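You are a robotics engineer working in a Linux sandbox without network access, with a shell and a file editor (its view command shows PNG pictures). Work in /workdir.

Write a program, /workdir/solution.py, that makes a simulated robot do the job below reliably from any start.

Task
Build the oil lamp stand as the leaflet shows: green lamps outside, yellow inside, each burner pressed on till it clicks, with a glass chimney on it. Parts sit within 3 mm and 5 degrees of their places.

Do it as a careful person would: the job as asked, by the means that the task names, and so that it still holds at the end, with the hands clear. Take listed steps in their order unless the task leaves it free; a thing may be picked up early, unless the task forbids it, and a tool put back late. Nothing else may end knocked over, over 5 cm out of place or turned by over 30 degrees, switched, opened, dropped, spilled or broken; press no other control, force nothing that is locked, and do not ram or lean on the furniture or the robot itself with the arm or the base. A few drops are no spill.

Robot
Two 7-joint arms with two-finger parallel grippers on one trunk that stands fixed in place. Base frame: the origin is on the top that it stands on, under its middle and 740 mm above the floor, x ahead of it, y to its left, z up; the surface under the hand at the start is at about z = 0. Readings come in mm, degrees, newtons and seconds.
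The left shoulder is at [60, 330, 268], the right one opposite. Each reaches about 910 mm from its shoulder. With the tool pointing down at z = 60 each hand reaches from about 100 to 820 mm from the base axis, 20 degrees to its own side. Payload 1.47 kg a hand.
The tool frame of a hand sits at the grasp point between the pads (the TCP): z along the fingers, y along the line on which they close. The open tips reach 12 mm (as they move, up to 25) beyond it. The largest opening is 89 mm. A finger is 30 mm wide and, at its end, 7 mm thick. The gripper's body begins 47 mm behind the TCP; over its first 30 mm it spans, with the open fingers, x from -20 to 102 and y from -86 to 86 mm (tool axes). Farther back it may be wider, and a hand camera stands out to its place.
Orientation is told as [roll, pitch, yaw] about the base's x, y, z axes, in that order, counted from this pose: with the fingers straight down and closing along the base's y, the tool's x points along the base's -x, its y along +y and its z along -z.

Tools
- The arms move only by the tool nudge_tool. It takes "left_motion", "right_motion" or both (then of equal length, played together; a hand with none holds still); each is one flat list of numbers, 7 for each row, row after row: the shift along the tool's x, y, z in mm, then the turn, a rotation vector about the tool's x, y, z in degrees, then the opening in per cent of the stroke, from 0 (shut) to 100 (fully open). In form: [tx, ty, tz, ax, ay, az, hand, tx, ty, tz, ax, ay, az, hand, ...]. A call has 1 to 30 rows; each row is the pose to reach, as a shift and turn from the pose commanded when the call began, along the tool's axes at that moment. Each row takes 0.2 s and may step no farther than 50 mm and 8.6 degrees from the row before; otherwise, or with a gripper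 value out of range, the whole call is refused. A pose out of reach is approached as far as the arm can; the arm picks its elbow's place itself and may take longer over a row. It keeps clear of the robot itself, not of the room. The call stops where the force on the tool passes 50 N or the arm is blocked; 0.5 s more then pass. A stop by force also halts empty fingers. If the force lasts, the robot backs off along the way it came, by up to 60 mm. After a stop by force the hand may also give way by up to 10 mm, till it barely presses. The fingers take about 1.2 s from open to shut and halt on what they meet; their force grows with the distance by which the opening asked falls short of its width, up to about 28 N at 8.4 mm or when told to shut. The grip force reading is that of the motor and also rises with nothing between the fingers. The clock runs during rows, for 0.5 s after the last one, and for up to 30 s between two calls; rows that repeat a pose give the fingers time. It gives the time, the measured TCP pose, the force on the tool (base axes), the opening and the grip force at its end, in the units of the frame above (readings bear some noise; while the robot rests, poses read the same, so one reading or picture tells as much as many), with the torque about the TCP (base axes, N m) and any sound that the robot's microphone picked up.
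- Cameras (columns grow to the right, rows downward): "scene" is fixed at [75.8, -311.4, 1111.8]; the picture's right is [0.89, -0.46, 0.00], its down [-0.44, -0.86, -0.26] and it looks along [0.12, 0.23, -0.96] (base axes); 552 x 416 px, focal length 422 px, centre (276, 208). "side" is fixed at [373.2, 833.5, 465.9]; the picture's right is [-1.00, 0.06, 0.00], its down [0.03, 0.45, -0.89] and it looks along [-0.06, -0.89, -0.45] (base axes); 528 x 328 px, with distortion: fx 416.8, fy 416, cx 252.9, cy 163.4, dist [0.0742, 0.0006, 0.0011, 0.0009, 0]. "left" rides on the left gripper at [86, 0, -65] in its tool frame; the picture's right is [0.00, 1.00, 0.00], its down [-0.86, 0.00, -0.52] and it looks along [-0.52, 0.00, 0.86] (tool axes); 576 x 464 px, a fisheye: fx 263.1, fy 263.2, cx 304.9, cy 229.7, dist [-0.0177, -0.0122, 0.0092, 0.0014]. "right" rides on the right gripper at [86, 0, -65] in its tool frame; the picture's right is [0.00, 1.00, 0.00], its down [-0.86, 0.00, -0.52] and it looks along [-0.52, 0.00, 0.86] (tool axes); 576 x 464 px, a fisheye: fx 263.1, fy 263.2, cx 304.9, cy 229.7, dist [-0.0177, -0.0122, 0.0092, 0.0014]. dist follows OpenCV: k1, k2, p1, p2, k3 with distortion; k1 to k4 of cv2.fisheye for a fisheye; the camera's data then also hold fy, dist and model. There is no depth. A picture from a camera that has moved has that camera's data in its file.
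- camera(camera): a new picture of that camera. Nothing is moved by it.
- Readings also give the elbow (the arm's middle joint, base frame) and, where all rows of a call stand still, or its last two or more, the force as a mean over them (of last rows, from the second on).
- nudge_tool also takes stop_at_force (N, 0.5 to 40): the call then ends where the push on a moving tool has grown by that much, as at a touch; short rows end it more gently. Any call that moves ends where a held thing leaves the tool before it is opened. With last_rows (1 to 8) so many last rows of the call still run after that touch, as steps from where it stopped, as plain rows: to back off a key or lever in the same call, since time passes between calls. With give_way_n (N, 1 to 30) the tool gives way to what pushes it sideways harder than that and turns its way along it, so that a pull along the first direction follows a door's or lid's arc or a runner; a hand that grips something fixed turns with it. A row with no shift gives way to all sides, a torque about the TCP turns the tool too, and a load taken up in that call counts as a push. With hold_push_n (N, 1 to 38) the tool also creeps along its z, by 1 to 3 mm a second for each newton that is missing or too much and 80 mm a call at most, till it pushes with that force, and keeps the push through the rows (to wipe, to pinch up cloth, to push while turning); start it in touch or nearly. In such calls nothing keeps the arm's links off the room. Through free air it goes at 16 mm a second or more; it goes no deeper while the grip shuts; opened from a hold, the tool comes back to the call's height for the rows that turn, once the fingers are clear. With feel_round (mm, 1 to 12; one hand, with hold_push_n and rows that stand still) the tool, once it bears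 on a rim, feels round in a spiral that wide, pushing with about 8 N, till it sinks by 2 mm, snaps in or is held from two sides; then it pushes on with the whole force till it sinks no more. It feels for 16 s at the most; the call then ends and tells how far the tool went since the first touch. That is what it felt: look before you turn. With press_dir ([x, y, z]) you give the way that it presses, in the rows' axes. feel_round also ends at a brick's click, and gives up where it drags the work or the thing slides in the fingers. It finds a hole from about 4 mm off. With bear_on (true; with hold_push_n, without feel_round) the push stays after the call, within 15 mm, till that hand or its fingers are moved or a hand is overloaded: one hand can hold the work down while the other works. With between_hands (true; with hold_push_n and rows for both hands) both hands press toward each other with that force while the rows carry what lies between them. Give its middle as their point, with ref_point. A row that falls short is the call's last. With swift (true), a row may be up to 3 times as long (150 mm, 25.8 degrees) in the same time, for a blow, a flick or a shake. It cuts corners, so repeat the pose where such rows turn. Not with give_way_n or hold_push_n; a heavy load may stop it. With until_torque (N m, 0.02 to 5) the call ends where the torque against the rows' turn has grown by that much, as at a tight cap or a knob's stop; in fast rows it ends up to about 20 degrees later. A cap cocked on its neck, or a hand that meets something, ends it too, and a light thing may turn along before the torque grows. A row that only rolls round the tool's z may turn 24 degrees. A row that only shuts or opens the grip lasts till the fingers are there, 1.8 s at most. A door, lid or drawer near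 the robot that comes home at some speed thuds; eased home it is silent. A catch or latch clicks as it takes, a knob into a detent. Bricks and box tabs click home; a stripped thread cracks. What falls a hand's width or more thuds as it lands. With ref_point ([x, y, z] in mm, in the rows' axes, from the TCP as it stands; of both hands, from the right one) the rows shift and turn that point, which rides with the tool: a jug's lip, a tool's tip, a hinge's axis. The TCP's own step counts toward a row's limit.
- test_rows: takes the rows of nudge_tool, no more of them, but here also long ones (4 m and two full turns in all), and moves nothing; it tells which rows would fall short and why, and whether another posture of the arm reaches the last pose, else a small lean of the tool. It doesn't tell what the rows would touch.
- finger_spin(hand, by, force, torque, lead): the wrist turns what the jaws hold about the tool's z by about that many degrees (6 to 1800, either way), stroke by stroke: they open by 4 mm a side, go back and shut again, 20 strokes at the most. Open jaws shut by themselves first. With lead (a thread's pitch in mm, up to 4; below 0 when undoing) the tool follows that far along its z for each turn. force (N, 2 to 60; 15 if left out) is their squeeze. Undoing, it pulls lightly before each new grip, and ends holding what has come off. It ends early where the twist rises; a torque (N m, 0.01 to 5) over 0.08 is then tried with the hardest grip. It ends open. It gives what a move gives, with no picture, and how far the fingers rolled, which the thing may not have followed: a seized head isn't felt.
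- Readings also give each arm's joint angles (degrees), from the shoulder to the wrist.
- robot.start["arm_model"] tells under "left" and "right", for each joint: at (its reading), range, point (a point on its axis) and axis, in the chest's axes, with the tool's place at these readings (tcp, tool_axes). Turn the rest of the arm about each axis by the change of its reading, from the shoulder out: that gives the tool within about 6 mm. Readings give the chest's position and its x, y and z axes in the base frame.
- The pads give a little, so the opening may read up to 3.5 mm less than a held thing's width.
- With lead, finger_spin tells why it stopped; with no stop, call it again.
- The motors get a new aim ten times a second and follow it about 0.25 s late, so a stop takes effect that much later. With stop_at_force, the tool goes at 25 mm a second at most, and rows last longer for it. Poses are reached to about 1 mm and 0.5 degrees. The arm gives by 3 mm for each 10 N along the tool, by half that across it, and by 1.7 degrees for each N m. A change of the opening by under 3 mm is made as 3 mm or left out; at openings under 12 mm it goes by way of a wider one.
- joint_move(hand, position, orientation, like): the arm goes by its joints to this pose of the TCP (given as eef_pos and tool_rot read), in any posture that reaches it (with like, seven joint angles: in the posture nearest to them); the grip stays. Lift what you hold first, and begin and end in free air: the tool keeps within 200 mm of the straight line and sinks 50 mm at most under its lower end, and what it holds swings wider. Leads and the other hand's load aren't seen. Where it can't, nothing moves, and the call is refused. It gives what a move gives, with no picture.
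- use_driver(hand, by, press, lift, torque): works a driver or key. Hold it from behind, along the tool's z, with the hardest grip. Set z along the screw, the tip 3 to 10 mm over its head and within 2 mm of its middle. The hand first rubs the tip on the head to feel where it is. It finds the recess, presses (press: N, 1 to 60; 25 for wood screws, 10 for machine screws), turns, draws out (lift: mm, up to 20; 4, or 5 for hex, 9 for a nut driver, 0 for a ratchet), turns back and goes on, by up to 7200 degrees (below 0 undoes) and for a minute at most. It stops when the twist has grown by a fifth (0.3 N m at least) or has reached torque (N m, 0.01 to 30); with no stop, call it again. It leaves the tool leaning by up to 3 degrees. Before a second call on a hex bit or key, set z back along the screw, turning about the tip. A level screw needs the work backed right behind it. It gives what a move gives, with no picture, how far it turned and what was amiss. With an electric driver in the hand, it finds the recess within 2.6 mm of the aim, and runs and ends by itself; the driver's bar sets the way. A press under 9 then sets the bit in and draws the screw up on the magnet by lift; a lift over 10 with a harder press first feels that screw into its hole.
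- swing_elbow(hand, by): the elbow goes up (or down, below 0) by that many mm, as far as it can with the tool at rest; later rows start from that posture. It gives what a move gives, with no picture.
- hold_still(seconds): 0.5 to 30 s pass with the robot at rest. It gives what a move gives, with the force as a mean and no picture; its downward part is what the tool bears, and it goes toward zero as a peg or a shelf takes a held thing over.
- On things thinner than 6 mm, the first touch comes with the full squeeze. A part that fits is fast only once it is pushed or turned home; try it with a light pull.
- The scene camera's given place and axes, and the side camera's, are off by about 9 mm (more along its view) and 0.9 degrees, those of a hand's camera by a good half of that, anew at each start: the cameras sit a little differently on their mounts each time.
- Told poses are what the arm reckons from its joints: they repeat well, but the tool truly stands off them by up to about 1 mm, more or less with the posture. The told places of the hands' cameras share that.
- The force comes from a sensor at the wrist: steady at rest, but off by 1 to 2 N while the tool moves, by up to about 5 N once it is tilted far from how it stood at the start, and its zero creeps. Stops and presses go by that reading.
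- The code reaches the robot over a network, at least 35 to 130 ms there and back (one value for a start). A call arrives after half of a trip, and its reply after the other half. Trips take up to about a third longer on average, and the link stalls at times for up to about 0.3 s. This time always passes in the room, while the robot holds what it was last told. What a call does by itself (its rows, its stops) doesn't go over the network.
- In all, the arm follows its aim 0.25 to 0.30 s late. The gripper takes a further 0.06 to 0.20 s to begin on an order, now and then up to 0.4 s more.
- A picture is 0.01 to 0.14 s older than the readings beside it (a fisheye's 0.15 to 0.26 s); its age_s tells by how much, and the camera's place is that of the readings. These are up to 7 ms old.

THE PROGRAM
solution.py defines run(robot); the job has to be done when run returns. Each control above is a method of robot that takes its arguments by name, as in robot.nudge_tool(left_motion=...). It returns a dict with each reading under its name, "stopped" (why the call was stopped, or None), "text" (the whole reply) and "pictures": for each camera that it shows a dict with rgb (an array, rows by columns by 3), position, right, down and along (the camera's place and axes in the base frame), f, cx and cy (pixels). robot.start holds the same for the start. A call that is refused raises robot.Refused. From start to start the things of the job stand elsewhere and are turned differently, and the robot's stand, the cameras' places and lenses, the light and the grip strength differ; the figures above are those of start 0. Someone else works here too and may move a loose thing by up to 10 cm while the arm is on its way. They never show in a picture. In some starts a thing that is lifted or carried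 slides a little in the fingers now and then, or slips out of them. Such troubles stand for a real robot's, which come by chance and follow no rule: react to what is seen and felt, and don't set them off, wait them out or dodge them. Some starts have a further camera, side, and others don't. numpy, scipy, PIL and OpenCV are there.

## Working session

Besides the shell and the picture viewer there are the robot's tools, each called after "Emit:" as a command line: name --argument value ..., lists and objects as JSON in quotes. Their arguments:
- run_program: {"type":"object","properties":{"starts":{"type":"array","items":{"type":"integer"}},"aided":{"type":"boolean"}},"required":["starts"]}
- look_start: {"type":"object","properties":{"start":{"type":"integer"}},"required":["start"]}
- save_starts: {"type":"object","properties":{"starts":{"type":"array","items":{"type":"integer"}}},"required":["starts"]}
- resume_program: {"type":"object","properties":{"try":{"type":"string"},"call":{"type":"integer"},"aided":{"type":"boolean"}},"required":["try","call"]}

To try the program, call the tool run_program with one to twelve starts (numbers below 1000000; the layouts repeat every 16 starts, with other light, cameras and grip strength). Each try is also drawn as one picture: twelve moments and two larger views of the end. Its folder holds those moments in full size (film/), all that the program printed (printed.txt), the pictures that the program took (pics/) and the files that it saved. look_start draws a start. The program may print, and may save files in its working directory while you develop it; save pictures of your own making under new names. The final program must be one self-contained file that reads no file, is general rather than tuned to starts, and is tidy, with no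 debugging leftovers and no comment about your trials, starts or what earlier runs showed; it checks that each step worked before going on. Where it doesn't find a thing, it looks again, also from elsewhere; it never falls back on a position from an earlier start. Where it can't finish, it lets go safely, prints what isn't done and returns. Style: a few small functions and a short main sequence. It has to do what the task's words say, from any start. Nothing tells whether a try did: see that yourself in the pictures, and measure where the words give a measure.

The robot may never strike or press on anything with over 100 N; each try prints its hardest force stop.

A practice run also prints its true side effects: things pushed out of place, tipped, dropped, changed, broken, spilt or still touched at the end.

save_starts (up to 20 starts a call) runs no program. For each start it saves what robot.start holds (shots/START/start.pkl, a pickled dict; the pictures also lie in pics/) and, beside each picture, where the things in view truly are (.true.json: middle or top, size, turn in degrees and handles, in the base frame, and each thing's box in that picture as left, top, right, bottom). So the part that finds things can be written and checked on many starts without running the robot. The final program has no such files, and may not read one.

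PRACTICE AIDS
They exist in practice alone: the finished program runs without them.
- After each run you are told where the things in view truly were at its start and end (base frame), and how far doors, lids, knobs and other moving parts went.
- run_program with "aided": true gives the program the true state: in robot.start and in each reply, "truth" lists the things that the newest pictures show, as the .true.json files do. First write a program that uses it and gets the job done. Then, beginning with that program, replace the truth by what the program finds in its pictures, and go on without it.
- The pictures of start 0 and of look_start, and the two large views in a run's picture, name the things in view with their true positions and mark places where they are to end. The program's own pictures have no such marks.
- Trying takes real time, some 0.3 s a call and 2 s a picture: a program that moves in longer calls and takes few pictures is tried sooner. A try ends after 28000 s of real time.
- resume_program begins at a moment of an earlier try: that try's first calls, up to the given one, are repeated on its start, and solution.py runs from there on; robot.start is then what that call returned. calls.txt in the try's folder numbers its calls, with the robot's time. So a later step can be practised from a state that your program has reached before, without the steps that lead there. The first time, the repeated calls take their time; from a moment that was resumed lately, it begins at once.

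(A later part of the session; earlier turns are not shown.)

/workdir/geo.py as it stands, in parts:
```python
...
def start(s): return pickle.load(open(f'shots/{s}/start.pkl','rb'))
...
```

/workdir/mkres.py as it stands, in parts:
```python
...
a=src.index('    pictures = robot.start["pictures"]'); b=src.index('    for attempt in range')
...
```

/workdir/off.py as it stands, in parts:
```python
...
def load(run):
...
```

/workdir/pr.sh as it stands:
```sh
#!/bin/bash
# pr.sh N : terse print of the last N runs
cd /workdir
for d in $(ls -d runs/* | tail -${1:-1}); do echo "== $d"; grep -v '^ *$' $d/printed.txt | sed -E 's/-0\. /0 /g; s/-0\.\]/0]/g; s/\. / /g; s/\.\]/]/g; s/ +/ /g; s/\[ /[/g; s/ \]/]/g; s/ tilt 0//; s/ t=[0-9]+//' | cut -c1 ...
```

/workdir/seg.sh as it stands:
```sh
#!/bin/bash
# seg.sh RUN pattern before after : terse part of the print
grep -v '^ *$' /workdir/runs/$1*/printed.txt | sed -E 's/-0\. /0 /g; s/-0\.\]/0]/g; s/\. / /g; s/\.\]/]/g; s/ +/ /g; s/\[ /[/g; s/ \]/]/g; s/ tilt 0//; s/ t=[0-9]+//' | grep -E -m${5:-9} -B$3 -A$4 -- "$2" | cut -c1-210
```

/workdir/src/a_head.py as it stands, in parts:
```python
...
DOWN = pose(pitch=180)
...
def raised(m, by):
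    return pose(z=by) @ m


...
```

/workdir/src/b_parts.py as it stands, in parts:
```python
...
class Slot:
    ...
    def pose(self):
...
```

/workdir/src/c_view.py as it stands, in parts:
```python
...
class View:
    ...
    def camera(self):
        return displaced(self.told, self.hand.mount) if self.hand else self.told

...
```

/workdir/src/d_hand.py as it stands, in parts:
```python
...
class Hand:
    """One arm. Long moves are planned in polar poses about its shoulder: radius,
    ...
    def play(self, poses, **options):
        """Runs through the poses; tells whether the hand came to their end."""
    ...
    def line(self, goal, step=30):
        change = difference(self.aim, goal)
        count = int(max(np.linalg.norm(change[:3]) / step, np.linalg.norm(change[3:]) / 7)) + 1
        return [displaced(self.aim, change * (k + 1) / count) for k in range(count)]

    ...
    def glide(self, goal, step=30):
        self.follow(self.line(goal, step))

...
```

View /workdir/runs/063_start100/film.png

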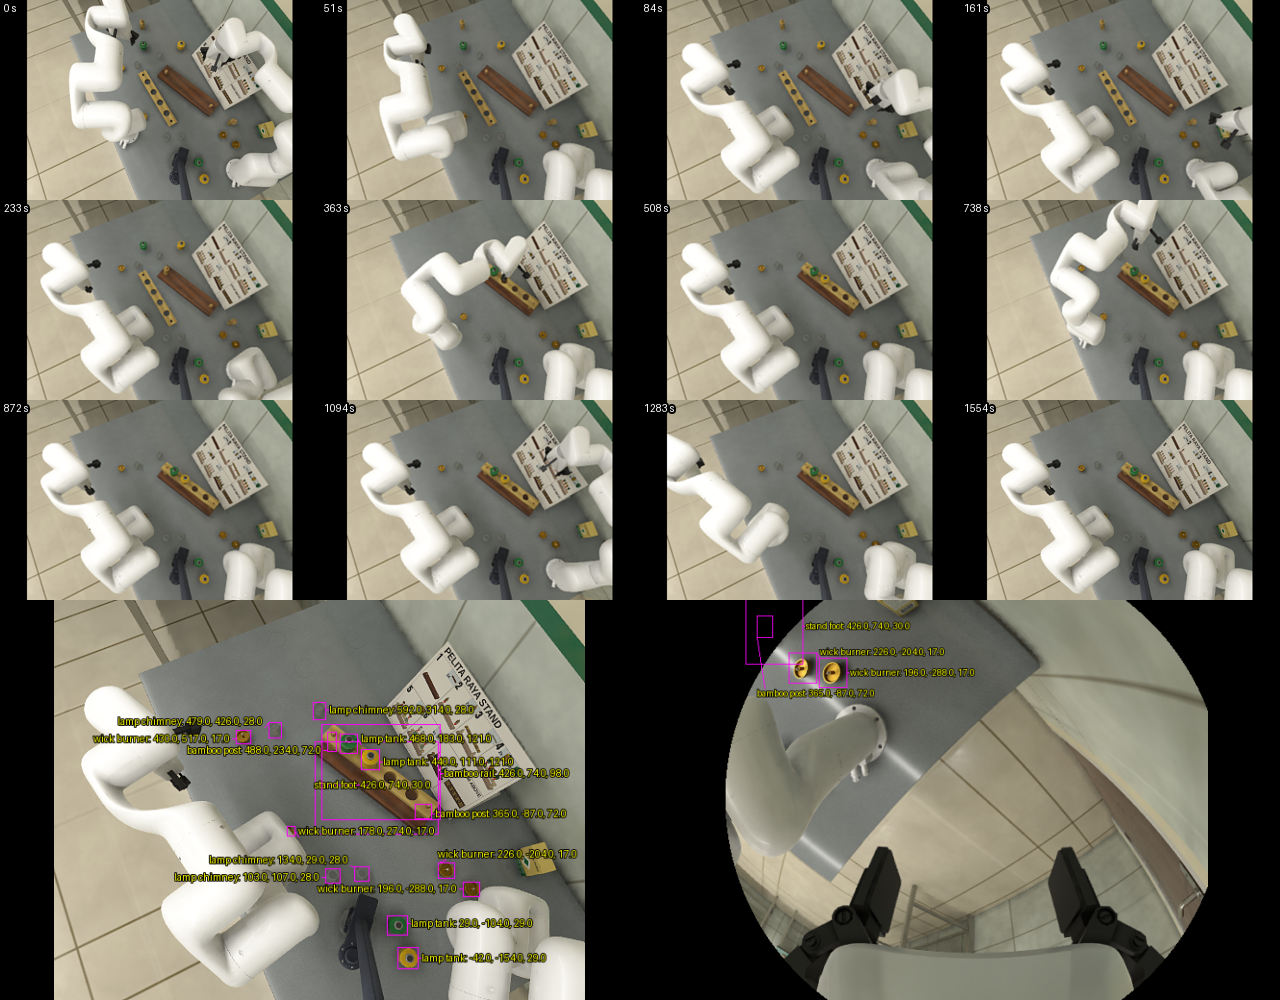

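```bash
cd /workdir && ./seg.sh 063_start100 "." 0 0 70 | cut -c1-330; echo; ./seg.sh 063_start94 "Looking|thud|heard" 1 0 30
```

```text
 kept 0 rail [318.6 238.4] 49.1 0.95 [array([3.68, 0.18, 1.4 , -0.05, 0.2 , -0.25]), array([-0.06, -2.16, -10.4 , 0.6 , 0.11, -0.17])]
 leaflet [-12 -21 0 0 0 1] 0.86 foot [425.8 73.3] 69.1 0.75 
-po 0.09 -po 0.11 
tay 708 202 0.73, tag 29 -104 0.69, tag 623 435 0.69, bu 430 517 0.69, bu 225 -204 0.66, bu 177 273 0.63, bu 196 -288 0.60, po 772 498 0.58, po 312 -233 0.56, ch 478 425 0.53, ch 102 106 0.50, ch 591 313 0.50, 
 mount [3.14 -0.01 1.44 -0.08 0.26 -0.21] [96]
 mount [-0.3 -2.78 -10.82 0.5 0.16 -0.18] [117]
post [770 499] -> [487 234 28] [122] plans l15
 see post [1 -1.3 0] 0.68 [128]
 grip 33.9 [-0.2 0.3 1] [132]
 slid -1.5 0.68 [138]
 see peg [0.3 -0.3 0] 0.92 [138]
 touch [0.3 -0.5 -0.4 -0.1 0 0.2] [-0.2 0.4 0.3] [141]
 centre [0 0]
 see post [-0.3 -0.3 0] 0.66 [145]
post [312 -233] -> [364 -87 28] [145] plans r0
 see post [0.1 0.3 0] 0.61 [157]
 grip 34.5 [0 -0.6 0.2] [161]
 slid -0.5 0.55 [167]
 see peg [0.5 0 0] 0.88 [167]
 touch [-0.2 -0.1 0.1 -0.2 -0.2 0.2] [0.3 -0.5 0.1] [170]
 centre [0 0]
 see post [0.8 0 0] 0.72 [174]
rail [319 239] -> [426 73 90] [174] plans l0
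 see rail [0.5 -0.4 0] 0.98 [186]
 grip 56.0 [-0.7 0.4 1.3] [190]
 slid -0.5 0.88 [196]
 see post [-0.4 0.2 0] 0.72 [196]
 see post [0.4 -0.9 0] 0.61 [196]
 touch [-0.4 0.3 0.1 -0.1 0.1 -0.2] [-0.4 0.4 -1] [199]
 centre [0.2 1]
 see rail [1.5 0.4 0] 0.94 [204]
tank [620 434] -> [468 183 92] [204] plans l0
 see tank [2.8 1.1 0] 0.83 [210]
 grip 47.6 [-0.3 0.6 0.9] [214]
 slid 0.0 0.77 [220]
 see rail [-0.3 0 0] 0.94 [220]
 touch [-0.1 -0.4 -0.2 0.3 0 0.1] [-0.2 0.2 0.3] [223]
 centre [-0.1 -0.2]
 see tank [0.1 0.1 0] 0.81 [227]
tank [706 202] -> [440 110 92] [227] plans l0
 see tank [1.8 -0.8 0] 0.86 [233]
 grip 47.3 [-0.1 0.7 0.7] [237]
 slid -0.5 0.76 [243]
 see rail [0.2 0.1 0] 0.97 [243]
 touch [0.2 -0.4 -0.1 0 -0.2 -0.2] [-0.5 0.9 0.7] [246]
 centre [0.1 -0.4]
 see tank [0 -0.5 0] 0.78 [251]
Looking again: no tank stands ready for its place.
 kept 8 leaflet [-2 0 0 0 0 0] 0.73 foot [426.9 75.4] 69.0 0.34 
 agree 2.95 3.00 [0.3 -0.3 0 0 0 -0.1]
+ta 0.74 +ta 0.69 -la 0.03 -la 0.08 -ta 0.06 -ta 0.14 
bu 430 517 0.68, cl [-24 -152] 20cl [294 -444] 33cl [320 -486] 23cl [336 -418] 38[343]
Looking again: no tank stands ready for its place.
 kept 8 leaflet [2 1 0 0 0 0] 0.78 foot [426.4 72.8] 69.0 0.3 
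 agree 2.63 2.69 [-0.3 -0.8 0 0 0 -0.1]
+ta 0.71 +ta 0.73 -la 0.05 -la 0.04 -ta 0.05 -ta 0.04 
tag 30 -104 0.56, cl [-22 -154] 18cl [296 -466] 54cl [332 -440] 61[420]
Looking again: no tank stands ready for its place.
 kept 9 leaflet [1 0 0 0 0 -1] 0.75 foot [426.1 72.4] 69.1 0.31 
 agree 2.76 2.84 [-0.7 -0.6 0 0 0 0]
+ta 0.71 +ta 0.70 -la 0.04 -la 0.06 -ta 0.10 -ta 0.11 
cl [-24 -148] 16cl [302 -456] 52cl [332 -403] 28[494]
Looking again: no tank stands ready for its place.
 kept 9 leaflet [-1 0 0 0 0 0] 0.78 foot [426.2 73.2] 69.0 0.36 
 agree 3.02 3.06 [0 -0.4 0 0 0 -0.1]
+ta 0.73 +ta 0.69 -la 0.03 -la 0.07 -ta 0.06 -ta 0.13 
cl [-22 -148] 20cl [308 -460] 86[566]
Looking again: no tank stands ready for its place.
 kept 9 leaflet [1 0 0 0 0 0] 0.78 foot [426.5 74.5] 69.0 0.35 
 agree 2.99 3.03 [-0.6 -0.3 0 0 0 -0.1]

 touch [0.2 -0.3 -0.2 0.1 0.1 0] [-1 0.1 -0.2] [338]
 [347] nudge_tool ['heard: snap']
--
 touch [-0.2 -0.6 -0.1 -0.2 0 -0.2] [-0.5 -0.6 0.5] [413]
 [419] nudge_tool ['heard: snap']
--
 touch [0.1 0.5 0 0 0.1 -0.2] [-0.1 -0.5 -0.1] [492]
 [501] nudge_tool ['heard: snap']
--
 touch [-0.1 0 -0.4 0.1 -0.1 0.1] [-0.3 -0.6 -0.2] [582]
 [590] nudge_tool ['heard: snap']
--
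 see lamp [-0.2 0.5 0] 0.63 [704]
 [707] nudge_tool ['heard: crash, crash, thud, thud, thud, thud']
 touch [-1.5 0.3 -5 0 0.2 0] [-0.2 -1.1 -0.8] [707]
 [708] hold_still ['heard: thud, thud, thud, thud']
 slid 6.0 0.1 [709]
 [710] nudge_tool ['heard: thud, thud']
--
 see chimney [1.5 -2.4 0] 0.15 [718]
Looking again: the chimney is not where it was.
--
 down [252.3 -1.9 34.6] [0.1 -0.5 0.1] [822]
Looking again: no lamp stands ready for its place.
--
 down [249.7 -0.6 31.1] [-1.1 -0.7 0.6] [971]
Looking again: no lamp stands ready for its place.
--
 see rail [-0.4 0.3 0.1] 0.96 [1089]
 [1092] nudge_tool ['heard: thud']
 touch [0.6 -1.9 -22.7 0.4 0.5 -0.2] [-0.7 -0.1 -0.8] [1092]
 [1093] hold_still ['heard: thud']
--
 press [0.4 0.3 -0.5] [1.3 0.7 7.9] 47.2 False [1133]
Looking again: the lamp doesn't go onto its seat.
--
 see lamp [-0.2 1.1 0] 0.72 [1271]
Looking again: no lamp stands ready for its place.
--
[1356]
Looking again: no lamp stands ready for its place.
--
[1438]
Looking again: no lamp stands ready for its place.
--
[1514]
Looking again: no lamp stands ready for its place.
--
[1596]
Looking again: no lamp stands ready for its place.
--
[1678]
Looking again: no lamp stands ready for its place.
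--
[1760]
Looking again: no lamp stands ready for its place.
--
[1836]
Looking again: no lamp stands ready for its place.
```

```bash
cd /workdir && ./seg.sh 063_start94 "crash" 42 8 1; cat > t48.py <<'E'
import pickle,sys,glob,numpy as np
L=pickle.load(open(glob.glob(f'runs/{sys.argv[1]}*/log.pkl')[0],'rb')); lo,hi=map(int,sys.argv[2:4])
for i in range(lo,hi+1):
    k,kw,r=L[i]
    h='left' if 'left_motion' in kw or kw.get('hand')=='left' or kw.get('camera')=='left' else 'right'
    m=kw.get(h+'_motion'); 
    print(i,k,h,len(m)//7 if m else '',np.round(m[-7:],1) if m else '',{a:b for a,b in kw.items() if 'motion' not in a and k=='nudge_tool'},r.get('clock'),r.get(h+'_eef_pos'),r.get(h+'_tool_rot'),r.get(h+'_force'),r.get(h+'_width'),r.get('stopped'))
E
python3 t48.py 063_start94 696 710; ls runs/063_start94/pics | grep -E "^(69|70|71)"
```

```text
 grip 47.5 [-0.1 -0.4 0] [551]
 down [249.8 0.3 43.6] [-0.6 -1 0.5] [558]
burner [534 -295] -> [250 0 52] [560] plans r0
 see burner [0.1 0.1 0] 0.8 [568]
 grip 43.2 [-0.5 -0.6 0.1] [572]
 slid -0.5 0.64 [579]
 see tank [-0.4 0.3 0] 0.7 [579]
 touch [-0.1 0 -0.4 0.1 -0.1 0.1] [-0.3 -0.6 -0.2] [582]
 [590] nudge_tool ['heard: snap']
 press [-0.3 -0.2 -2.3] [-0.6 -0.9 25.8] 43.2 True [590]
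 see lamp [-0.9 -0.2 0] 0.68 [595]
lamp [249 1] -> [410 -201 92] [595] plans r0
 see lamp [0 -0.4 0] 0.67 [601]
 grip 47.5 [-0.5 -0.6 0] [605]
 slid 0.0 0.51 [611]
 see rail [0 -0.3 0.1] 0.89 [611]
 touch [0 -0.4 -11 -0.2 -0.1 0] [-0.5 -0.5 -0.8] [614]
 slid 0.0 0.53 [616]
 press [-1 0 -9.5] [-0.1 -0.4 0.4] 47.5 False [624]
 centre [0.6 -0.5]
 see lamp [0.6 0.1 0] 0.69 [630]
chimney [233 446] -> [401 33 154] [630] plans l0
 see chimney [0.5 0.4 0] 0.56 [639]
 grip 40.0 [-1.1 0.3 0.7] [643]
 slid 0.5 0.5 [650]
 see lamp [0.8 0.4 0] 0.78 [650]
 touch [0.1 0.1 -0.5 0.1 -0.1 0.2] [-0.7 -0.3 -0.1] [653]
 centre [0.2 -1]
 see chimney [-1.7 0.3 0] 0.56 [658]
chimney [442 428] -> [405 -46 154] [658] plans l0
 see chimney [-0.1 0.1 0] 0.55 [665]
 grip 40.7 [-1.5 0.1 0.4] [669]
 slid 0.0 0.5 [676]
 see lamp [-0.3 0 0] 0.69 [676]
 touch [0.4 -0.3 0 0 -0.3 0] [-1.2 0 -0.1] [679]
 centre [-0.4 0.7]
 see chimney [-0.3 0.7 0] 0.69 [684]
chimney [223 -320] -> [407 -124 154] [684] plans r-15
 see chimney [0.1 0.2 0] 0.52 [694]
 grip 39.2 [-0.4 -0.4 0.5] [698]
 slid 0.0 0.49 [704]
 see lamp [-0.2 0.5 0] 0.63 [704]
 [707] nudge_tool ['heard: crash, crash, thud, thud, thud, thud']
 touch [-1.5 0.3 -5 0 0.2 0] [-0.2 -1.1 -0.8] [707]
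 [708] hold_still ['heard: thud, thud, thud, thud']
 slid 6.0 0.1 [709]
 [710] nudge_tool ['heard: thud, thud']
 press [0 -0.2 -3.5] [0 0.2 0] 0.0 False [712]
 centre [1.1 0.4]
 see chimney [1.5 -2.4 0] 0.15 [718]
Looking again: the chimney is not where it was.
696 nudge_tool right 3 [10.  -0.4 38.8 -0.1 -0.1 -0.1 68.1] {} 1081.4 [225.4, -318.8, 109.1] [0.3, -15.3, -164.7] [0.1, -0.4, 0.1] 60.5 None
697 nudge_tool right 8 [18.6 -0.2 67.5  0.2  0.1  0.1 68.1] {'stop_at_force': 8} 1085.0 [225.5, -318.9, 39.7] [-0.1, -15.1, -164.6] [0.0, -0.5, 0.0] 60.5 None
698 nudge_tool right 1 [ 0.  0. -0. -0.  0. -0.  0.] {} 1086.5 [225.5, -318.9, 39.7] [-0.1, -15.1, -164.9] [-0.4, -0.4, 0.5] 39.2 None
699 nudge_tool right 7 [ -28.5    0.  -106.3   -0.     0.    -0.     0. ] {} 1088.6 [226.1, -319.2, 149.6] [-0.2, -15.1, -164.9] [0.1, -0.8, -0.5] 39.2 None
700 nudge_tool right 6 [ 2.780e+01  1.220e+01 -1.369e+02 -1.000e-01  0.000e+00  0.000e+00
  0.000e+00] {} 1091.4 [288.9, -314.4, 274.0] [-0.1, -15.1, -164.9] [-0.1, -0.8, -0.5] 39.2 None
701 joint_move right   {} 1094.6 [406.6, -86.8, 273.7] [0.1, -15.1, 89.8] [-0.1, -0.6, -0.4] 39.2 None
702 test_rows right 4 [59.8 -0.2 67.1  0.   0.1 -0.2  0. ] {} None None None None None None
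703 hold_still right   {} 1095.9 [406.5, -87.0, 273.7] [0.1, -15.1, 89.9] [0.0, -0.6, -0.6] 39.2 None
704 camera right   {} None None None None None None
705 nudge_tool right 3 [ 38.5   0.5 -10.4   0.1  -0.   -0.2   0. ] {} 1097.4 [405.5, -126.8, 274.1] [0.0, -15.0, 90.0] [0.0, -0.6, -0.7] 39.2 None
706 nudge_tool right 6 [17.4 -0.2 64.7  0.  -0.1 -0.   0. ] {} 1099.3 [406.0, -127.4, 207.5] [-0.4, -14.9, 90.2] [-0.3, -0.8, -0.5] 39.2 None
707 nudge_tool right 9 [ 3.1  0.1 12.9 -0.1 -0.1  0.1  0. ] {'stop_at_force': 3} 1101.5 [405.7, -126.6, 199.1] [-0.1, -14.9, 90.0] [-0.2, -1.1, -0.8] 9.7 stopped in row 8 (right hand): the force on the tool changed by as much as was asked; the commanded pose now lies on the row's line, as far along as the tool got
708 hold_still right   {} 1102.7 [406.0, -126.5, 199.4] [-0.2, -15.0, 90.0] [-0.2, -0.8, -0.1] 0.0 None
709 camera right   {} None None None None None None
710 nudge_tool right 2 [ 0.5  0.2  1.   0.1 -0.1  0.   0. ] {} 1104.0 [406.0, -126.7, 198.0] [-0.2, -15.0, 90.0] [-0.2, -0.6, -0.3] 0.0 None
693_left.json
693_left.png
704_left.json
704_left.png
712_left.json
712_left.png
719_left.json
719_left.png
```

View /workdir/runs/063_start94/film.png

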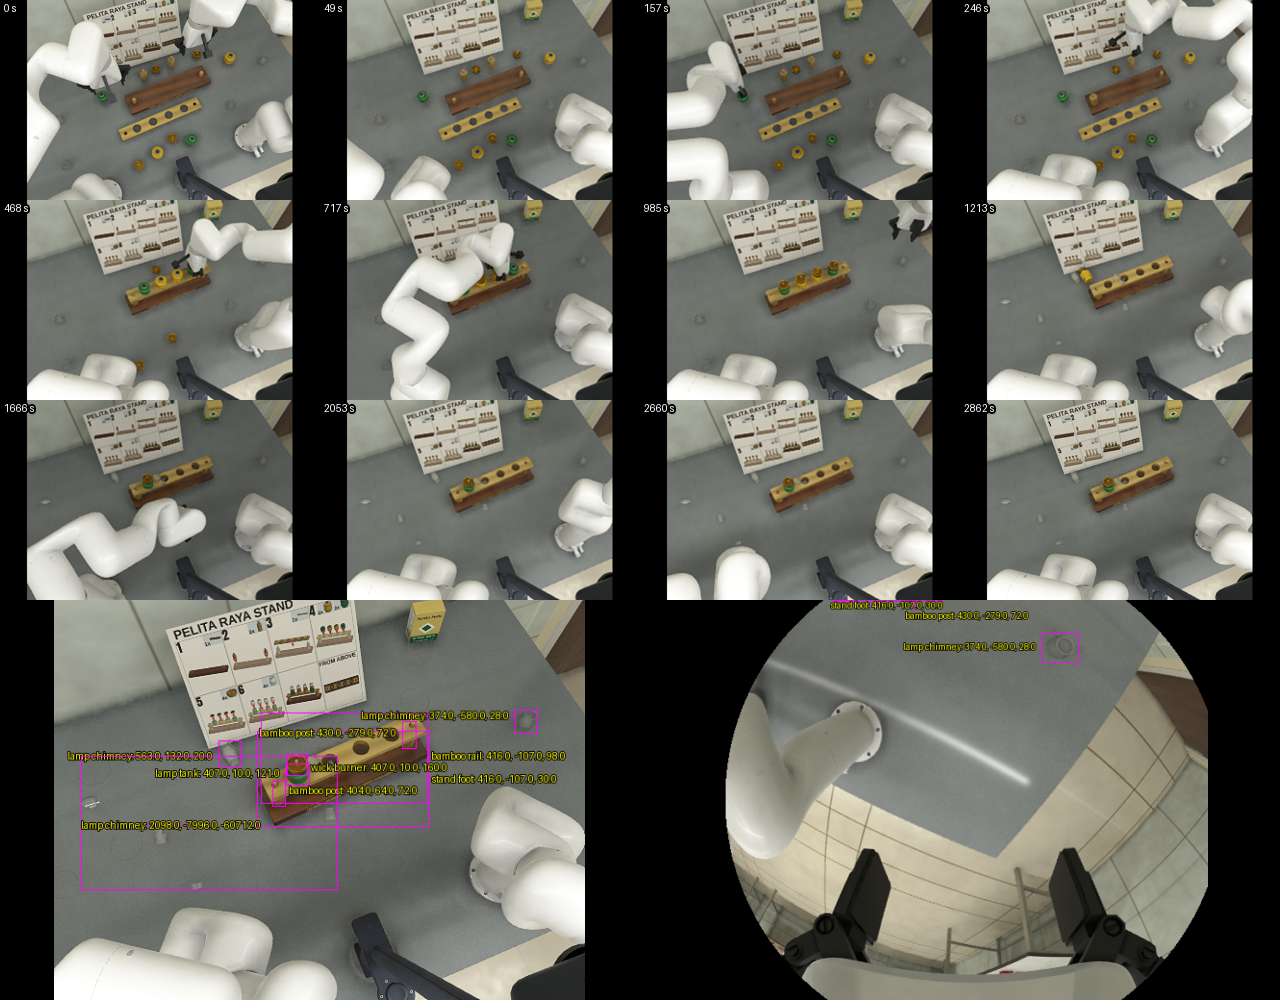

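```bash
cd /workdir && cat > t49.py <<'E'
import pickle,sys,glob,numpy as np,cv2
L=pickle.load(open(glob.glob(f'runs/{sys.argv[1]}*/log.pkl')[0],'rb'))
ims=[]
for i in map(int,sys.argv[2:]):
    k,kw,r=L[i]; im=list(r['pictures'].values())[0]['rgb'][...,::-1]
    ims.append(cv2.resize(im[100:400,150:450],None,fx=2,fy=2,interpolation=cv2.INTER_CUBIC))
cv2.imwrite('v/a.png',np.hstack(ims))
E
python3 t49.py 063_start94 704 709 718; cat mkres.py; sed -n 700,712p runs/063_start94/calls.txt | cut -c1-200
```

```text
"""mkres.py RUN LAMPS: solution.py that takes the job up in the middle"""
import sys,glob,re,subprocess
import numpy as np
run,lamps=sys.argv[1],int(sys.argv[2])
P=open(glob.glob(f'runs/{run}*/printed.txt')[0]).read()
M=[[float(x) for x in m.split()] for m in re.findall(r'mount \[([^\]]*)\]',P)[:2]]
from off import true_room,heading
s=int(re.search(r'start(\d+)',glob.glob(f'runs/{run}*')[0])[1]); R=true_room(s%16)
src=''.join(open(f).read() for f in sorted(glob.glob('src/*.py')))
a=src.index('    pictures = robot.start["pictures"]'); b=src.index('    for attempt in range')
f=R.built[0].pose
src=src[:a]+f'''    room = Room(hands, pose({R.leaflet[0,3]},{R.leaflet[1,3]},yaw={heading(R.leaflet)}))
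    for h,m in zip(hands,{M}): h.mount=np.array(m)
    foot=Thing(FOOT,pose({f[0,3]},{f[1,3]},yaw={heading(f)})); room.built=[foot] + [Thing(PEG, foot.pose @ pose(x, 0, FOOT_TOP)) for x in PEGS]
    for kind in (POST,RAIL): room.built+=[Thing(kind,s.pose(),None,s.supports) for s in room.empty_slots(kind)]
    room.stock.update(tank={4-lamps},burner={4-lamps},lamp={lamps})
'''+src[b:]
open('solution.py','w').write(src+open('dbg_log.py').read())
700 1091.4 s nudge_tool
701 1094.6 s joint_move
702 1094.8 s test_rows
703 1095.9 s hold_still
704 1096.0 s camera
705 1097.4 s nudge_tool
706 1099.3 s nudge_tool
707 1101.5 s nudge_tool
708 1102.7 s hold_still
709 1102.8 s camera
710 1104.0 s nudge_tool
711 1105.1 s nudge_tool
712 1106.2 s nudge_tool
```

View /workdir/v/a.png

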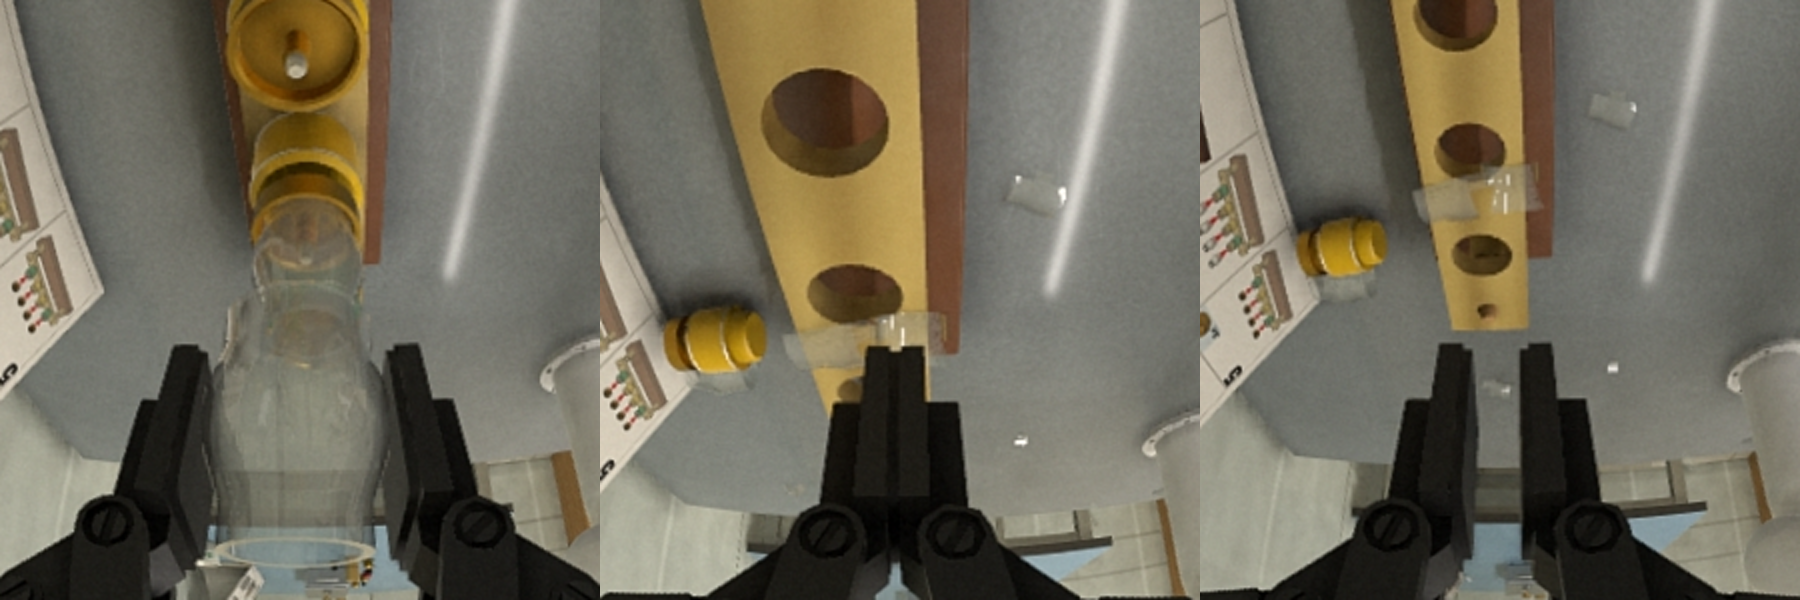

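```bash
cd /workdir && cp solution.py old/solution_063.py && cat > solution.py <<'E'
import numpy as np
def show(robot):
    r=robot.camera(camera='side' if 'side' in robot.start.get('pictures',{}) else 'right')
    T=r.get('truth') or []
    if isinstance(T,dict): T=T.get('things',[])
    return T
def run(robot):
    print(robot.start.get('right_eef_pos'))
    for cam in ('scene','right'):
        r=robot.camera(camera=cam); T=r.get('truth')
        if isinstance(T,dict): T=T.get('things',[])
        for t in T:
            if t['centre'][2]>60: print(cam,t['name'],t['centre'],t.get('tilt'),t.get('yaw'))
    for k in range(16):
        r=robot.nudge_tool(right_motion=[0.26*0.8,0,0.966*0.8,0,0,0,0]*2)
        print(k,r['right_eef_pos'],r['right_force'],r['right_width'],[l for l in r['text'].split('\n') if 'heard' in l])
        T=robot.camera(camera='right')['truth']
        if isinstance(T,dict): T=T.get('things',[])
        print('    ',[(t['name'][-4:],t['centre'],t.get('tilt')) for t in T if abs(t['centre'][1]+124)<20])
        if 'crash' in r['text']: break
    for _ in range(30): print(' '*90)
E
```

```text
(no output)
```

Emit:
resume_program --try "063_start94" --call 706 --aided true

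```text
start 94: the program ran to its end; ended at 1120 s after 34 calls; force stops 1, the hardest at 50 N; side effects: pelita tank0 on the floor; pelita burner3 on the floor; pelita glass3 is still touched; picture: runs/064_start94/film.png
truly, at the start (base frame, mm): stand foot middle [406.0, -84.0, 30.0], turned -88.0 degrees; bamboo post middle [510.0, 0.0, 44.0], turned 156.0 degrees; bamboo post middle [528.0, -149.0, 44.0], turned 13.0 degrees; bamboo rail middle [284.0, 2.0, 8.0], turned -87.0 degrees; lamp tank middle [137.0, -81.0, 29.0], turned 4.0 degrees; lamp chimney middle [374.0, -580.0, 28.0], turned 52.0 degrees; lamp tank middle [141.0, 75.0, 29.0], turned 4.0 degrees; lamp chimney middle [234.0, 447.0, 28.0], turned 158.0 degrees; lamp tank middle [446.0, -429.0, 29.0], turned 77.0 degrees; lamp chimney middle [442.0, 428.0, 28.0], turned -8.0 degrees; lamp tank middle [477.0, 216.0, 29.0], turned -60.0 degrees; lamp chimney middle [223.0, -320.0, 28.0], turned -59.0 degrees; wick burner middle [179.0, -10.0, 17.0], turned 91.0 degrees; wick burner middle [530.0, -70.0, 17.0], turned 150.0 degrees; wick burner middle [123.0, 166.0, 17.0], turned 177.0 degrees; wick burner middle [534.0, -295.0, 17.0], turned -66.0 degrees
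truly, at the end (base frame, mm): stand foot middle [408.0, -86.0, 30.0], turned -87.0 degrees; bamboo post middle [401.0, 87.0, 72.0], turned 153.0 degrees; bamboo post middle [417.0, -257.0, 72.0], turned 1.0 degrees; bamboo rail middle [410.0, -85.0, 98.0], turned -87.0 degrees; lamp tank middle [-303.0, -1339.0, -716.0], turned 5.0 degrees; lamp chimney middle [374.0, -580.0, 28.0], turned 52.0 degrees; lamp tank middle [191.0, -136.0, 24.0], turned -148.0 degrees; lamp chimney middle [228.0, -54.0, 20.0], turned -136.0 degrees; lamp tank middle [406.0, -125.0, 128.0], turned 130.0 degrees; lamp chimney middle [142.0, -162.0, 20.0], turned -48.0 degrees; lamp tank middle [419.0, -16.0, 130.0], turned -74.0 degrees; lamp chimney middle [407.0, -131.0, 207.0], turned -162.0 degrees; wick burner middle [171.0, -104.0, 24.0], turned 32.0 degrees; wick burner middle [368.0, -122.0, 134.0], turned -75.0 degrees; wick burner middle [382.0, -27.0, 130.0], turned -73.0 degrees; wick burner middle [-300.0, -1378.0, -716.0], turned -175.0 degrees
```

```bash
cd /workdir; ls runs | tail -3; grep -v '^ *$' runs/064_start94/printed.txt | cut -c1-330
```

```text
063_start98
063_start99
064_start94
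[405.8, -127.1, 207.4]
scene bamboo post [399.0, 88.0, 72.0] 0 155.0
scene bamboo post [412.0, -257.0, 72.0] 0 -2.0
scene bamboo rail [405.0, -84.0, 98.0] 0 -88.0
scene lamp tank [410.0, -200.0, 121.0] 0 18.0
scene lamp tank [405.0, -45.0, 121.0] 0 5.0
scene lamp chimney [401.0, 33.0, 181.0] 0 82.0
scene lamp tank [407.0, -123.0, 121.0] 0 122.0
scene lamp chimney [404.0, -45.0, 181.0] 0 -53.0
scene lamp tank [401.0, 33.0, 121.0] 0 -59.0
scene lamp chimney [406.0, -125.0, 196.0] 0 -164.0
scene wick burner [405.0, -45.0, 160.0] 0 122.0
scene wick burner [407.0, -123.0, 160.0] 0 -74.0
scene wick burner [401.0, 33.0, 160.0] 0 -154.0
scene wick burner [410.0, -200.0, 160.0] 0 -158.0
right bamboo post [399.0, 88.0, 72.0] 0 155.0
right bamboo post [412.0, -257.0, 72.0] 0 -2.0
right bamboo rail [405.0, -84.0, 98.0] 0 -88.0
right lamp tank [410.0, -200.0, 121.0] 0 18.0
right lamp tank [405.0, -45.0, 121.0] 0 5.0
right lamp chimney [401.0, 33.0, 181.0] 0 82.0
right lamp tank [407.0, -123.0, 121.0] 0 122.0
right lamp chimney [404.0, -45.0, 181.0] 0 -53.0
right lamp tank [401.0, 33.0, 121.0] 0 -59.0
right lamp chimney [406.0, -125.0, 196.0] 0 -164.0
right wick burner [405.0, -45.0, 160.0] 0 122.0
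right wick burner [407.0, -123.0, 160.0] 0 -74.0
right wick burner [401.0, 33.0, 160.0] 0 -154.0
right wick burner [410.0, -200.0, 160.0] 0 -158.0
0 [405.8, -127.0, 206.9] [-0.1, -0.7, -0.5] 39.2 []
     [('tank', [407.0, -123.0, 121.0], 0), ('mney', [406.0, -125.0, 195.0], 0), ('rner', [407.0, -123.0, 160.0], 0)]
1 [405.9, -127.1, 205.4] [-0.2, -0.7, -0.4] 39.2 []
     [('tank', [407.0, -123.0, 121.0], 0), ('mney', [406.0, -125.0, 194.0], 0), ('rner', [407.0, -123.0, 160.0], 0)]
2 [406.1, -126.8, 204.2] [-0.1, -0.5, -0.4] 39.2 []
     [('tank', [407.0, -123.0, 121.0], 0), ('mney', [406.0, -125.0, 193.0], 0), ('rner', [407.0, -123.0, 160.0], 0)]
3 [406.1, -126.8, 204.3] [-0.2, -0.6, -0.4] 39.2 []
     [('tank', [407.0, -123.0, 121.0], 0), ('mney', [406.0, -125.0, 193.0], 0), ('rner', [407.0, -123.0, 160.0], 0)]
4 [405.8, -126.8, 203.1] [-0.1, -0.8, -0.3] 39.2 []
     [('tank', [407.0, -123.0, 121.0], 0), ('mney', [406.0, -125.0, 192.0], 0), ('rner', [407.0, -123.0, 160.0], 0)]
5 [405.8, -126.9, 202.1] [-0.2, -0.8, -0.4] 39.2 []
     [('tank', [407.0, -123.0, 121.0], 0), ('mney', [406.0, -125.0, 190.0], 0), ('rner', [407.0, -123.0, 160.0], 0)]
6 [405.9, -126.9, 202.2] [0.2, -0.7, -0.2] 39.2 []
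     [('tank', [407.0, -123.0, 121.0], 0), ('mney', [406.0, -125.0, 190.0], 0), ('rner', [407.0, -123.0, 160.0], 0)]
7 [405.9, -126.9, 201.0] [0.2, -0.5, -0.2] 39.2 []
     [('tank', [407.0, -123.0, 121.0], 1), ('mney', [406.0, -125.0, 189.0], 0), ('rner', [407.0, -123.0, 160.0], 1)]
8 [406.1, -126.6, 200.2] [0.3, -1.3, -0.6] 41.0 ['heard: thud, thud, thud, thud']
     [('tank', [211.0, -135.0, 27.0], 76), ('tank', [405.0, -125.0, 128.0], 82), ('mney', [141.0, -143.0, 29.0], 86), ('mney', [406.0, -131.0, 213.0], 70), ('rner', [367.0, -122.0, 133.0], 82)]
9 [406.2, -126.4, 199.1] [-0.2, -0.6, -0.4] 41.0 ['heard: thud']
     [('tank', [191.0, -136.0, 24.0], 90), ('tank', [406.0, -125.0, 128.0], 80), ('mney', [407.0, -131.0, 212.0], 70), ('rner', [368.0, -122.0, 134.0], 80)]
10 [406.1, -126.4, 199.1] [-0.3, -0.7, -0.7] 41.0 []
     [('tank', [191.0, -136.0, 24.0], 90), ('tank', [406.0, -125.0, 128.0], 80), ('mney', [407.0, -131.0, 212.0], 70), ('rner', [368.0, -122.0, 134.0], 80)]
11 [406.3, -126.5, 198.0] [-0.3, -0.5, -0.3] 41.0 []
     [('tank', [191.0, -136.0, 24.0], 90), ('tank', [406.0, -125.0, 128.0], 80), ('mney', [407.0, -131.0, 211.0], 70), ('rner', [368.0, -122.0, 134.0], 80)]
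12 [406.2, -126.6, 197.0] [-0.1, -0.4, -0.3] 41.0 []
     [('tank', [191.0, -136.0, 24.0], 90), ('tank', [406.0, -125.0, 128.0], 80), ('mney', [407.0, -131.0, 210.0], 70), ('rner', [368.0, -122.0, 134.0], 80)]
13 [406.2, -126.6, 197.0] [0.2, -0.5, -0.3] 41.0 []
     [('tank', [191.0, -136.0, 24.0], 90), ('tank', [406.0, -125.0, 128.0], 80), ('mney', [407.0, -131.0, 210.0], 70), ('rner', [368.0, -122.0, 134.0], 80)]
14 [406.3, -126.2, 196.1] [0.3, -0.8, -0.4] 41.0 []
     [('tank', [191.0, -136.0, 24.0], 90), ('tank', [406.0, -125.0, 128.0], 80), ('mney', [407.0, -131.0, 208.0], 70), ('rner', [368.0, -122.0, 134.0], 80)]
15 [406.1, -126.4, 194.7] [0.0, -0.6, -0.6] 41.0 []
     [('tank', [191.0, -136.0, 24.0], 90), ('tank', [406.0, -125.0, 128.0], 80), ('mney', [407.0, -131.0, 207.0], 70), ('rner', [368.0, -122.0, 134.0], 80)]
```

```bash
cd /workdir && cat > exp1.py <<'E'

def things(robot):
    T=robot.camera(camera='right')['truth']
    if isinstance(T,dict): T=T.get('things',[])
    return [(t['name'][-4:],[int(c) for c in t['centre']],t.get('tilt')) for t in T if abs(t['centre'][1]+124)<20 or 'rail' in t['name']]
def run(robot):
    h=Hand(robot,'right'); h.opening=0
    top=pose(406.8,-124.9,207.4,0,-15,90)@DOWN
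    for dx,dy in OFFS:
        h.glide(pose(dx,dy)@top); h.play([h.aim]*2)
        a=things(robot)
        h.play(h.line(raised(h.aim,-13),1.5),stop_at_force=3)
        print((dx,dy),a[1:],'\n    ->',h.pose[:3,3].round(1),h.force,h.width,h.stopped,things(robot))
        if abs(h.width-39.2)>.6: break
        h.glide(raised(h.aim,207.4-h.aim[2,3]),3)
    for _ in range(30): print(' '*90)
E
mkexp(){ (cat src/a_head.py src/b_parts.py src/c_view.py src/d_hand.py; echo "OFFS=$1"; cat exp1.py) > solution.py; }; mkexp "[(0,0),(0,1),(0,-1),(1,0),(-1,0),(0,1.8),(1.8,0),(-1.8,0),(0,2.6),(2.6,0),(-2.6,0),(0,3.5),(3.5,0),(-3.5,0),(0,-1.8),(0,-2.6),(0,-3.5)]"; python3 -m py_compile solution.py
```

```text
(no output)
```

Emit:
resume_program --try "063_start94" --call 706 --aided true

```text
start 94: the program crashed; ended at 1153 s after 48 calls; force stops 1, the hardest at 139 N; side effects: pelita tank0 on the floor; pelita burner0 on the floor; pelita tank1 on the floor; pelita burner3 on the floor; pelita glass1 broken; pelita glass2 broken; picture: runs/065_start94/film.png
truly, at the start (base frame, mm): stand foot middle [406.0, -84.0, 30.0], turned -88.0 degrees; bamboo post middle [510.0, 0.0, 44.0], turned 156.0 degrees; bamboo post middle [528.0, -149.0, 44.0], turned 13.0 degrees; bamboo rail middle [284.0, 2.0, 8.0], turned -87.0 degrees; lamp tank middle [137.0, -81.0, 29.0], turned 4.0 degrees; lamp chimney middle [374.0, -580.0, 28.0], turned 52.0 degrees; lamp tank middle [141.0, 75.0, 29.0], turned 4.0 degrees; lamp chimney middle [234.0, 447.0, 28.0], turned 158.0 degrees; lamp tank middle [446.0, -429.0, 29.0], turned 77.0 degrees; lamp chimney middle [442.0, 428.0, 28.0], turned -8.0 degrees; lamp tank middle [477.0, 216.0, 29.0], turned -60.0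 degrees; lamp chimney middle [223.0, -320.0, 28.0], turned -59.0 degrees; wick burner middle [179.0, -10.0, 17.0], turned 91.0 degrees; wick burner middle [530.0, -70.0, 17.0], turned 150.0 degrees; wick burner middle [123.0, 166.0, 17.0], turned 177.0 degrees; wick burner middle [534.0, -295.0, 17.0], turned -66.0 degrees
truly, at the end (base frame, mm): stand foot middle [412.0, -59.0, 30.0], turned -91.0 degrees; bamboo post middle [415.0, 114.0, 72.0], turned 148.0 degrees; bamboo post middle [409.0, -230.0, 72.0], turned -2.0 degrees; bamboo rail middle [412.0, -57.0, 98.0], turned -91.0 degrees; lamp tank middle [-1353.0, 328.0, -661.0], turned 49.0 degrees; lamp chimney middle [374.0, -580.0, 28.0], turned 52.0 degrees; lamp tank middle [-184.0, 219.0, -41.0], turned 152.0 degrees; lamp chimney middle [-793.0, 606.0, -177.0], turned -14.0 degrees; lamp tank middle [749.0, -398.0, 31.0], turned 165.0 degrees; lamp chimney middle [2115.0, -7005.0, -60718.0], turned -61.0 degrees; lamp tank middle [144.0, 250.0, 59.0], turned -90.0 degrees; lamp chimney middle [778.0, -1377.0, -434.0], turned -21.0 degrees; wick burner middle [-149.0, 205.0, -49.0], turned 62.0 degrees; wick burner middle [746.0, -365.0, 50.0], turned -28.0 degrees; wick burner middle [137.0, 261.0, 22.0], turned 8.0 degrees; wick burner middle [-1328.0, 316.0, -635.0], turned -127.0 degrees
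0), ('tank', [407, -122, 121], 0), ('mney', [407, -121, 183], 0), ('rner', [407, -122, 160], 0)]
(0, -1) [('tank', [407, -122, 121], 0), ('mney', [406, -123, 195], 0), ('rner', [407, -122, 160], 0)] 
    -> [ 406.6 -125.7  194.2] [-0.1 -0.3 -0.3] 39.2 False [('rail', [405, -84, 98], 0), ('tank', [407, -122, 121], 0), ('mney', [407, -123, 183], 0), ('rner', [407, -122, 160], 0)]
(1, 0) [('tank', [407, -122, 121], 0), ('mney', [408, -123, 196], 0), ('rner', [407, -122, 160], 0)] 
    -> [ 407.7 -124.9  194.2] [ 0.1 -0.3 -0.5] 39.2 False [('rail', [405, -84, 98], 0), ('tank', [407, -123, 121], 0), ('mney', [408, -122, 183], 0), ('rner', [407, -123, 160], 0)]
(-1, 0) [('tank', [407, -123, 121], 0), ('mney', [406, -123, 195], 0), ('rner', [407, -123, 160], 0)] 
    -> [ 406.  -124.7  194.6] [-0.3 -0.6 -0.7] 39.2 False [('rail', [405, -84, 98], 0), ('tank', [407, -123, 121], 0), ('mney', [406, -122, 183], 0), ('rner', [407, -123, 160], 0)]
(0, 1.8) [('tank', [406, -122, 121], 0), ('mney', [407, -120, 196], 0), ('rner', [406, -122, 160], 0)] 
    -> [ 407.1 -122.7  202. ] [-0.2 -0.7  0.6] 39.2 True [('rail', [405, -84, 98], 0), ('tank', [407, -122, 121], 0), ('mney', [407, -120, 190], 0), ('rner', [407, -122, 160], 0)]
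(1.8, 0) [('tank', [407, -122, 121], 0), ('mney', [408, -122, 196], 1), ('rner', [407, -122, 160], 0)] 
    -> [ 408.4 -124.8  194. ] [-0.2 -0.6 -0.4] 39.2 False [('rail', [405, -84, 98], 0), ('tank', [407, -123, 121], 0), ('mney', [408, -123, 182], 1), ('rner', [407, -123, 160], 0)]
(-1.8, 0) [('tank', [407, -123, 121], 0), ('mney', [405, -123, 196], 0), ('rner', [407, -123, 160], 0)] 
    -> [ 405.  -125.2  194.2] [ 0.  -0.5 -0.5] 39.2 False [('rail', [405, -84, 98], 0), ('tank', [406, -123, 121], 0), ('mney', [405, -123, 182], 0), ('rner', [406, -123, 160], 0)]
Traceback (most recent call last):
  File "solution.py", line 549, in run
    h.glide(raised(h.aim,207.4-h.aim[2,3]),3)
    ~~~~~~~^^^^^^^^^^^^^^^^^^^^^^^^^^^^^^^^^^
  File "solution.py", line 469, in glide
    self.follow(self.line(goal, step))
    ~~~~~~~~~~~^^^^^^^^^^^^^^^^^^^^^^^
  File "solution.py", line 465, in follow
    raise (Trouble if self.stopped else NoWay)(f"the {self.name} hand was held up on its way")
<run_path>.Trouble: the right hand was held up on its way
```

```bash
cd /workdir && ./pr.sh 1 260
```

```text
== runs/065_start94
(0, 0) [('tank', [407, -123, 121], 0), ('mney', [407, -123, 195], 0), ('rner', [407, -123, 160], 0)] 
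 -> [407.4 -124.8 194.4] [-0.2 -0.6 -0.2] 39.2 False [('rail', [405, -84, 98], 0), ('tank', [407, -123, 121], 0), ('mney', [407, -122, 183], 0), ('rner', [407, -123, 160], 0)]
(0, 1) [('tank', [407, -123, 121], 0), ('mney', [407, -121, 195], 0), ('rner', [407, -123, 160], 0)] 
 -> [407 -123.6 194.6] [-0.2 -0.9 -0.6] 39.2 False [('rail', [405, -84, 98], 0), ('tank', [407, -122, 121], 0), ('mney', [407, -121, 183], 0), ('rner', [407, -122, 160], 0)]
(0, -1) [('tank', [407, -122, 121], 0), ('mney', [406, -123, 195], 0), ('rner', [407, -122, 160], 0)] 
 -> [406.6 -125.7 194.2] [-0.1 -0.3 -0.3] 39.2 False [('rail', [405, -84, 98], 0), ('tank', [407, -122, 121], 0), ('mney', [407, -123, 183], 0), ('rner', [407, -122, 160], 0)]
(1, 0) [('tank', [407, -122, 121], 0), ('mney', [408, -123, 196], 0), ('rner', [407, -122, 160], 0)] 
 -> [407.7 -124.9 194.2] [0.1 -0.3 -0.5] 39.2 False [('rail', [405, -84, 98], 0), ('tank', [407, -123, 121], 0), ('mney', [408, -122, 183], 0), ('rner', [407, -123, 160], 0)]
(-1, 0) [('tank', [407, -123, 121], 0), ('mney', [406, -123, 195], 0), ('rner', [407, -123, 160], 0)] 
 -> [406 -124.7 194.6] [-0.3 -0.6 -0.7] 39.2 False [('rail', [405, -84, 98], 0), ('tank', [407, -123, 121], 0), ('mney', [406, -122, 183], 0), ('rner', [407, -123, 160], 0)]
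(0, 1.8) [('tank', [406, -122, 121], 0), ('mney', [407, -120, 196], 0), ('rner', [406, -122, 160], 0)] 
 -> [407.1 -122.7 202] [-0.2 -0.7 0.6] 39.2 True [('rail', [405, -84, 98], 0), ('tank', [407, -122, 121], 0), ('mney', [407, -120, 190], 0), ('rner', [407, -122, 160], 0)]
(1.8, 0) [('tank', [407, -122, 121], 0), ('mney', [408, -122, 196], 1), ('rner', [407, -122, 160], 0)] 
 -> [408.4 -124.8 194] [-0.2 -0.6 -0.4] 39.2 False [('rail', [405, -84, 98], 0), ('tank', [407, -123, 121], 0), ('mney', [408, -123, 182], 1), ('rner', [407, -123, 160], 0)]
(-1.8, 0) [('tank', [407, -123, 121], 0), ('mney', [405, -123, 196], 0), ('rner', [407, -123, 160], 0)] 
 -> [405 -125.2 194.2] [0 -0.5 -0.5] 39.2 False [('rail', [405, -84, 98], 0), ('tank', [406, -123, 121], 0), ('mney', [405, -123, 182], 0), ('rner', [406, -123, 160], 0)]
Traceback (most recent call last):
 File "solution.py", line 549, in run
 h.glide(raised(h.aim,207.4-h.aim[2,3]),3)
 ~~~~~~~^^^^^^^^^^^^^^^^^^^^^^^^^^^^^^^^^^
 File "solution.py", line 469, in glide
 self.follow(self.line(goal, step))
 ~~~~~~~~~~~^^^^^^^^^^^^^^^^^^^^^^^
 File "solution.py", line 465, in follow
 raise (Trouble if self.stopped else NoWay)(f"the {self.name} hand was held up on its way")
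<run_path>.Trouble: the right hand was held up on its way
```

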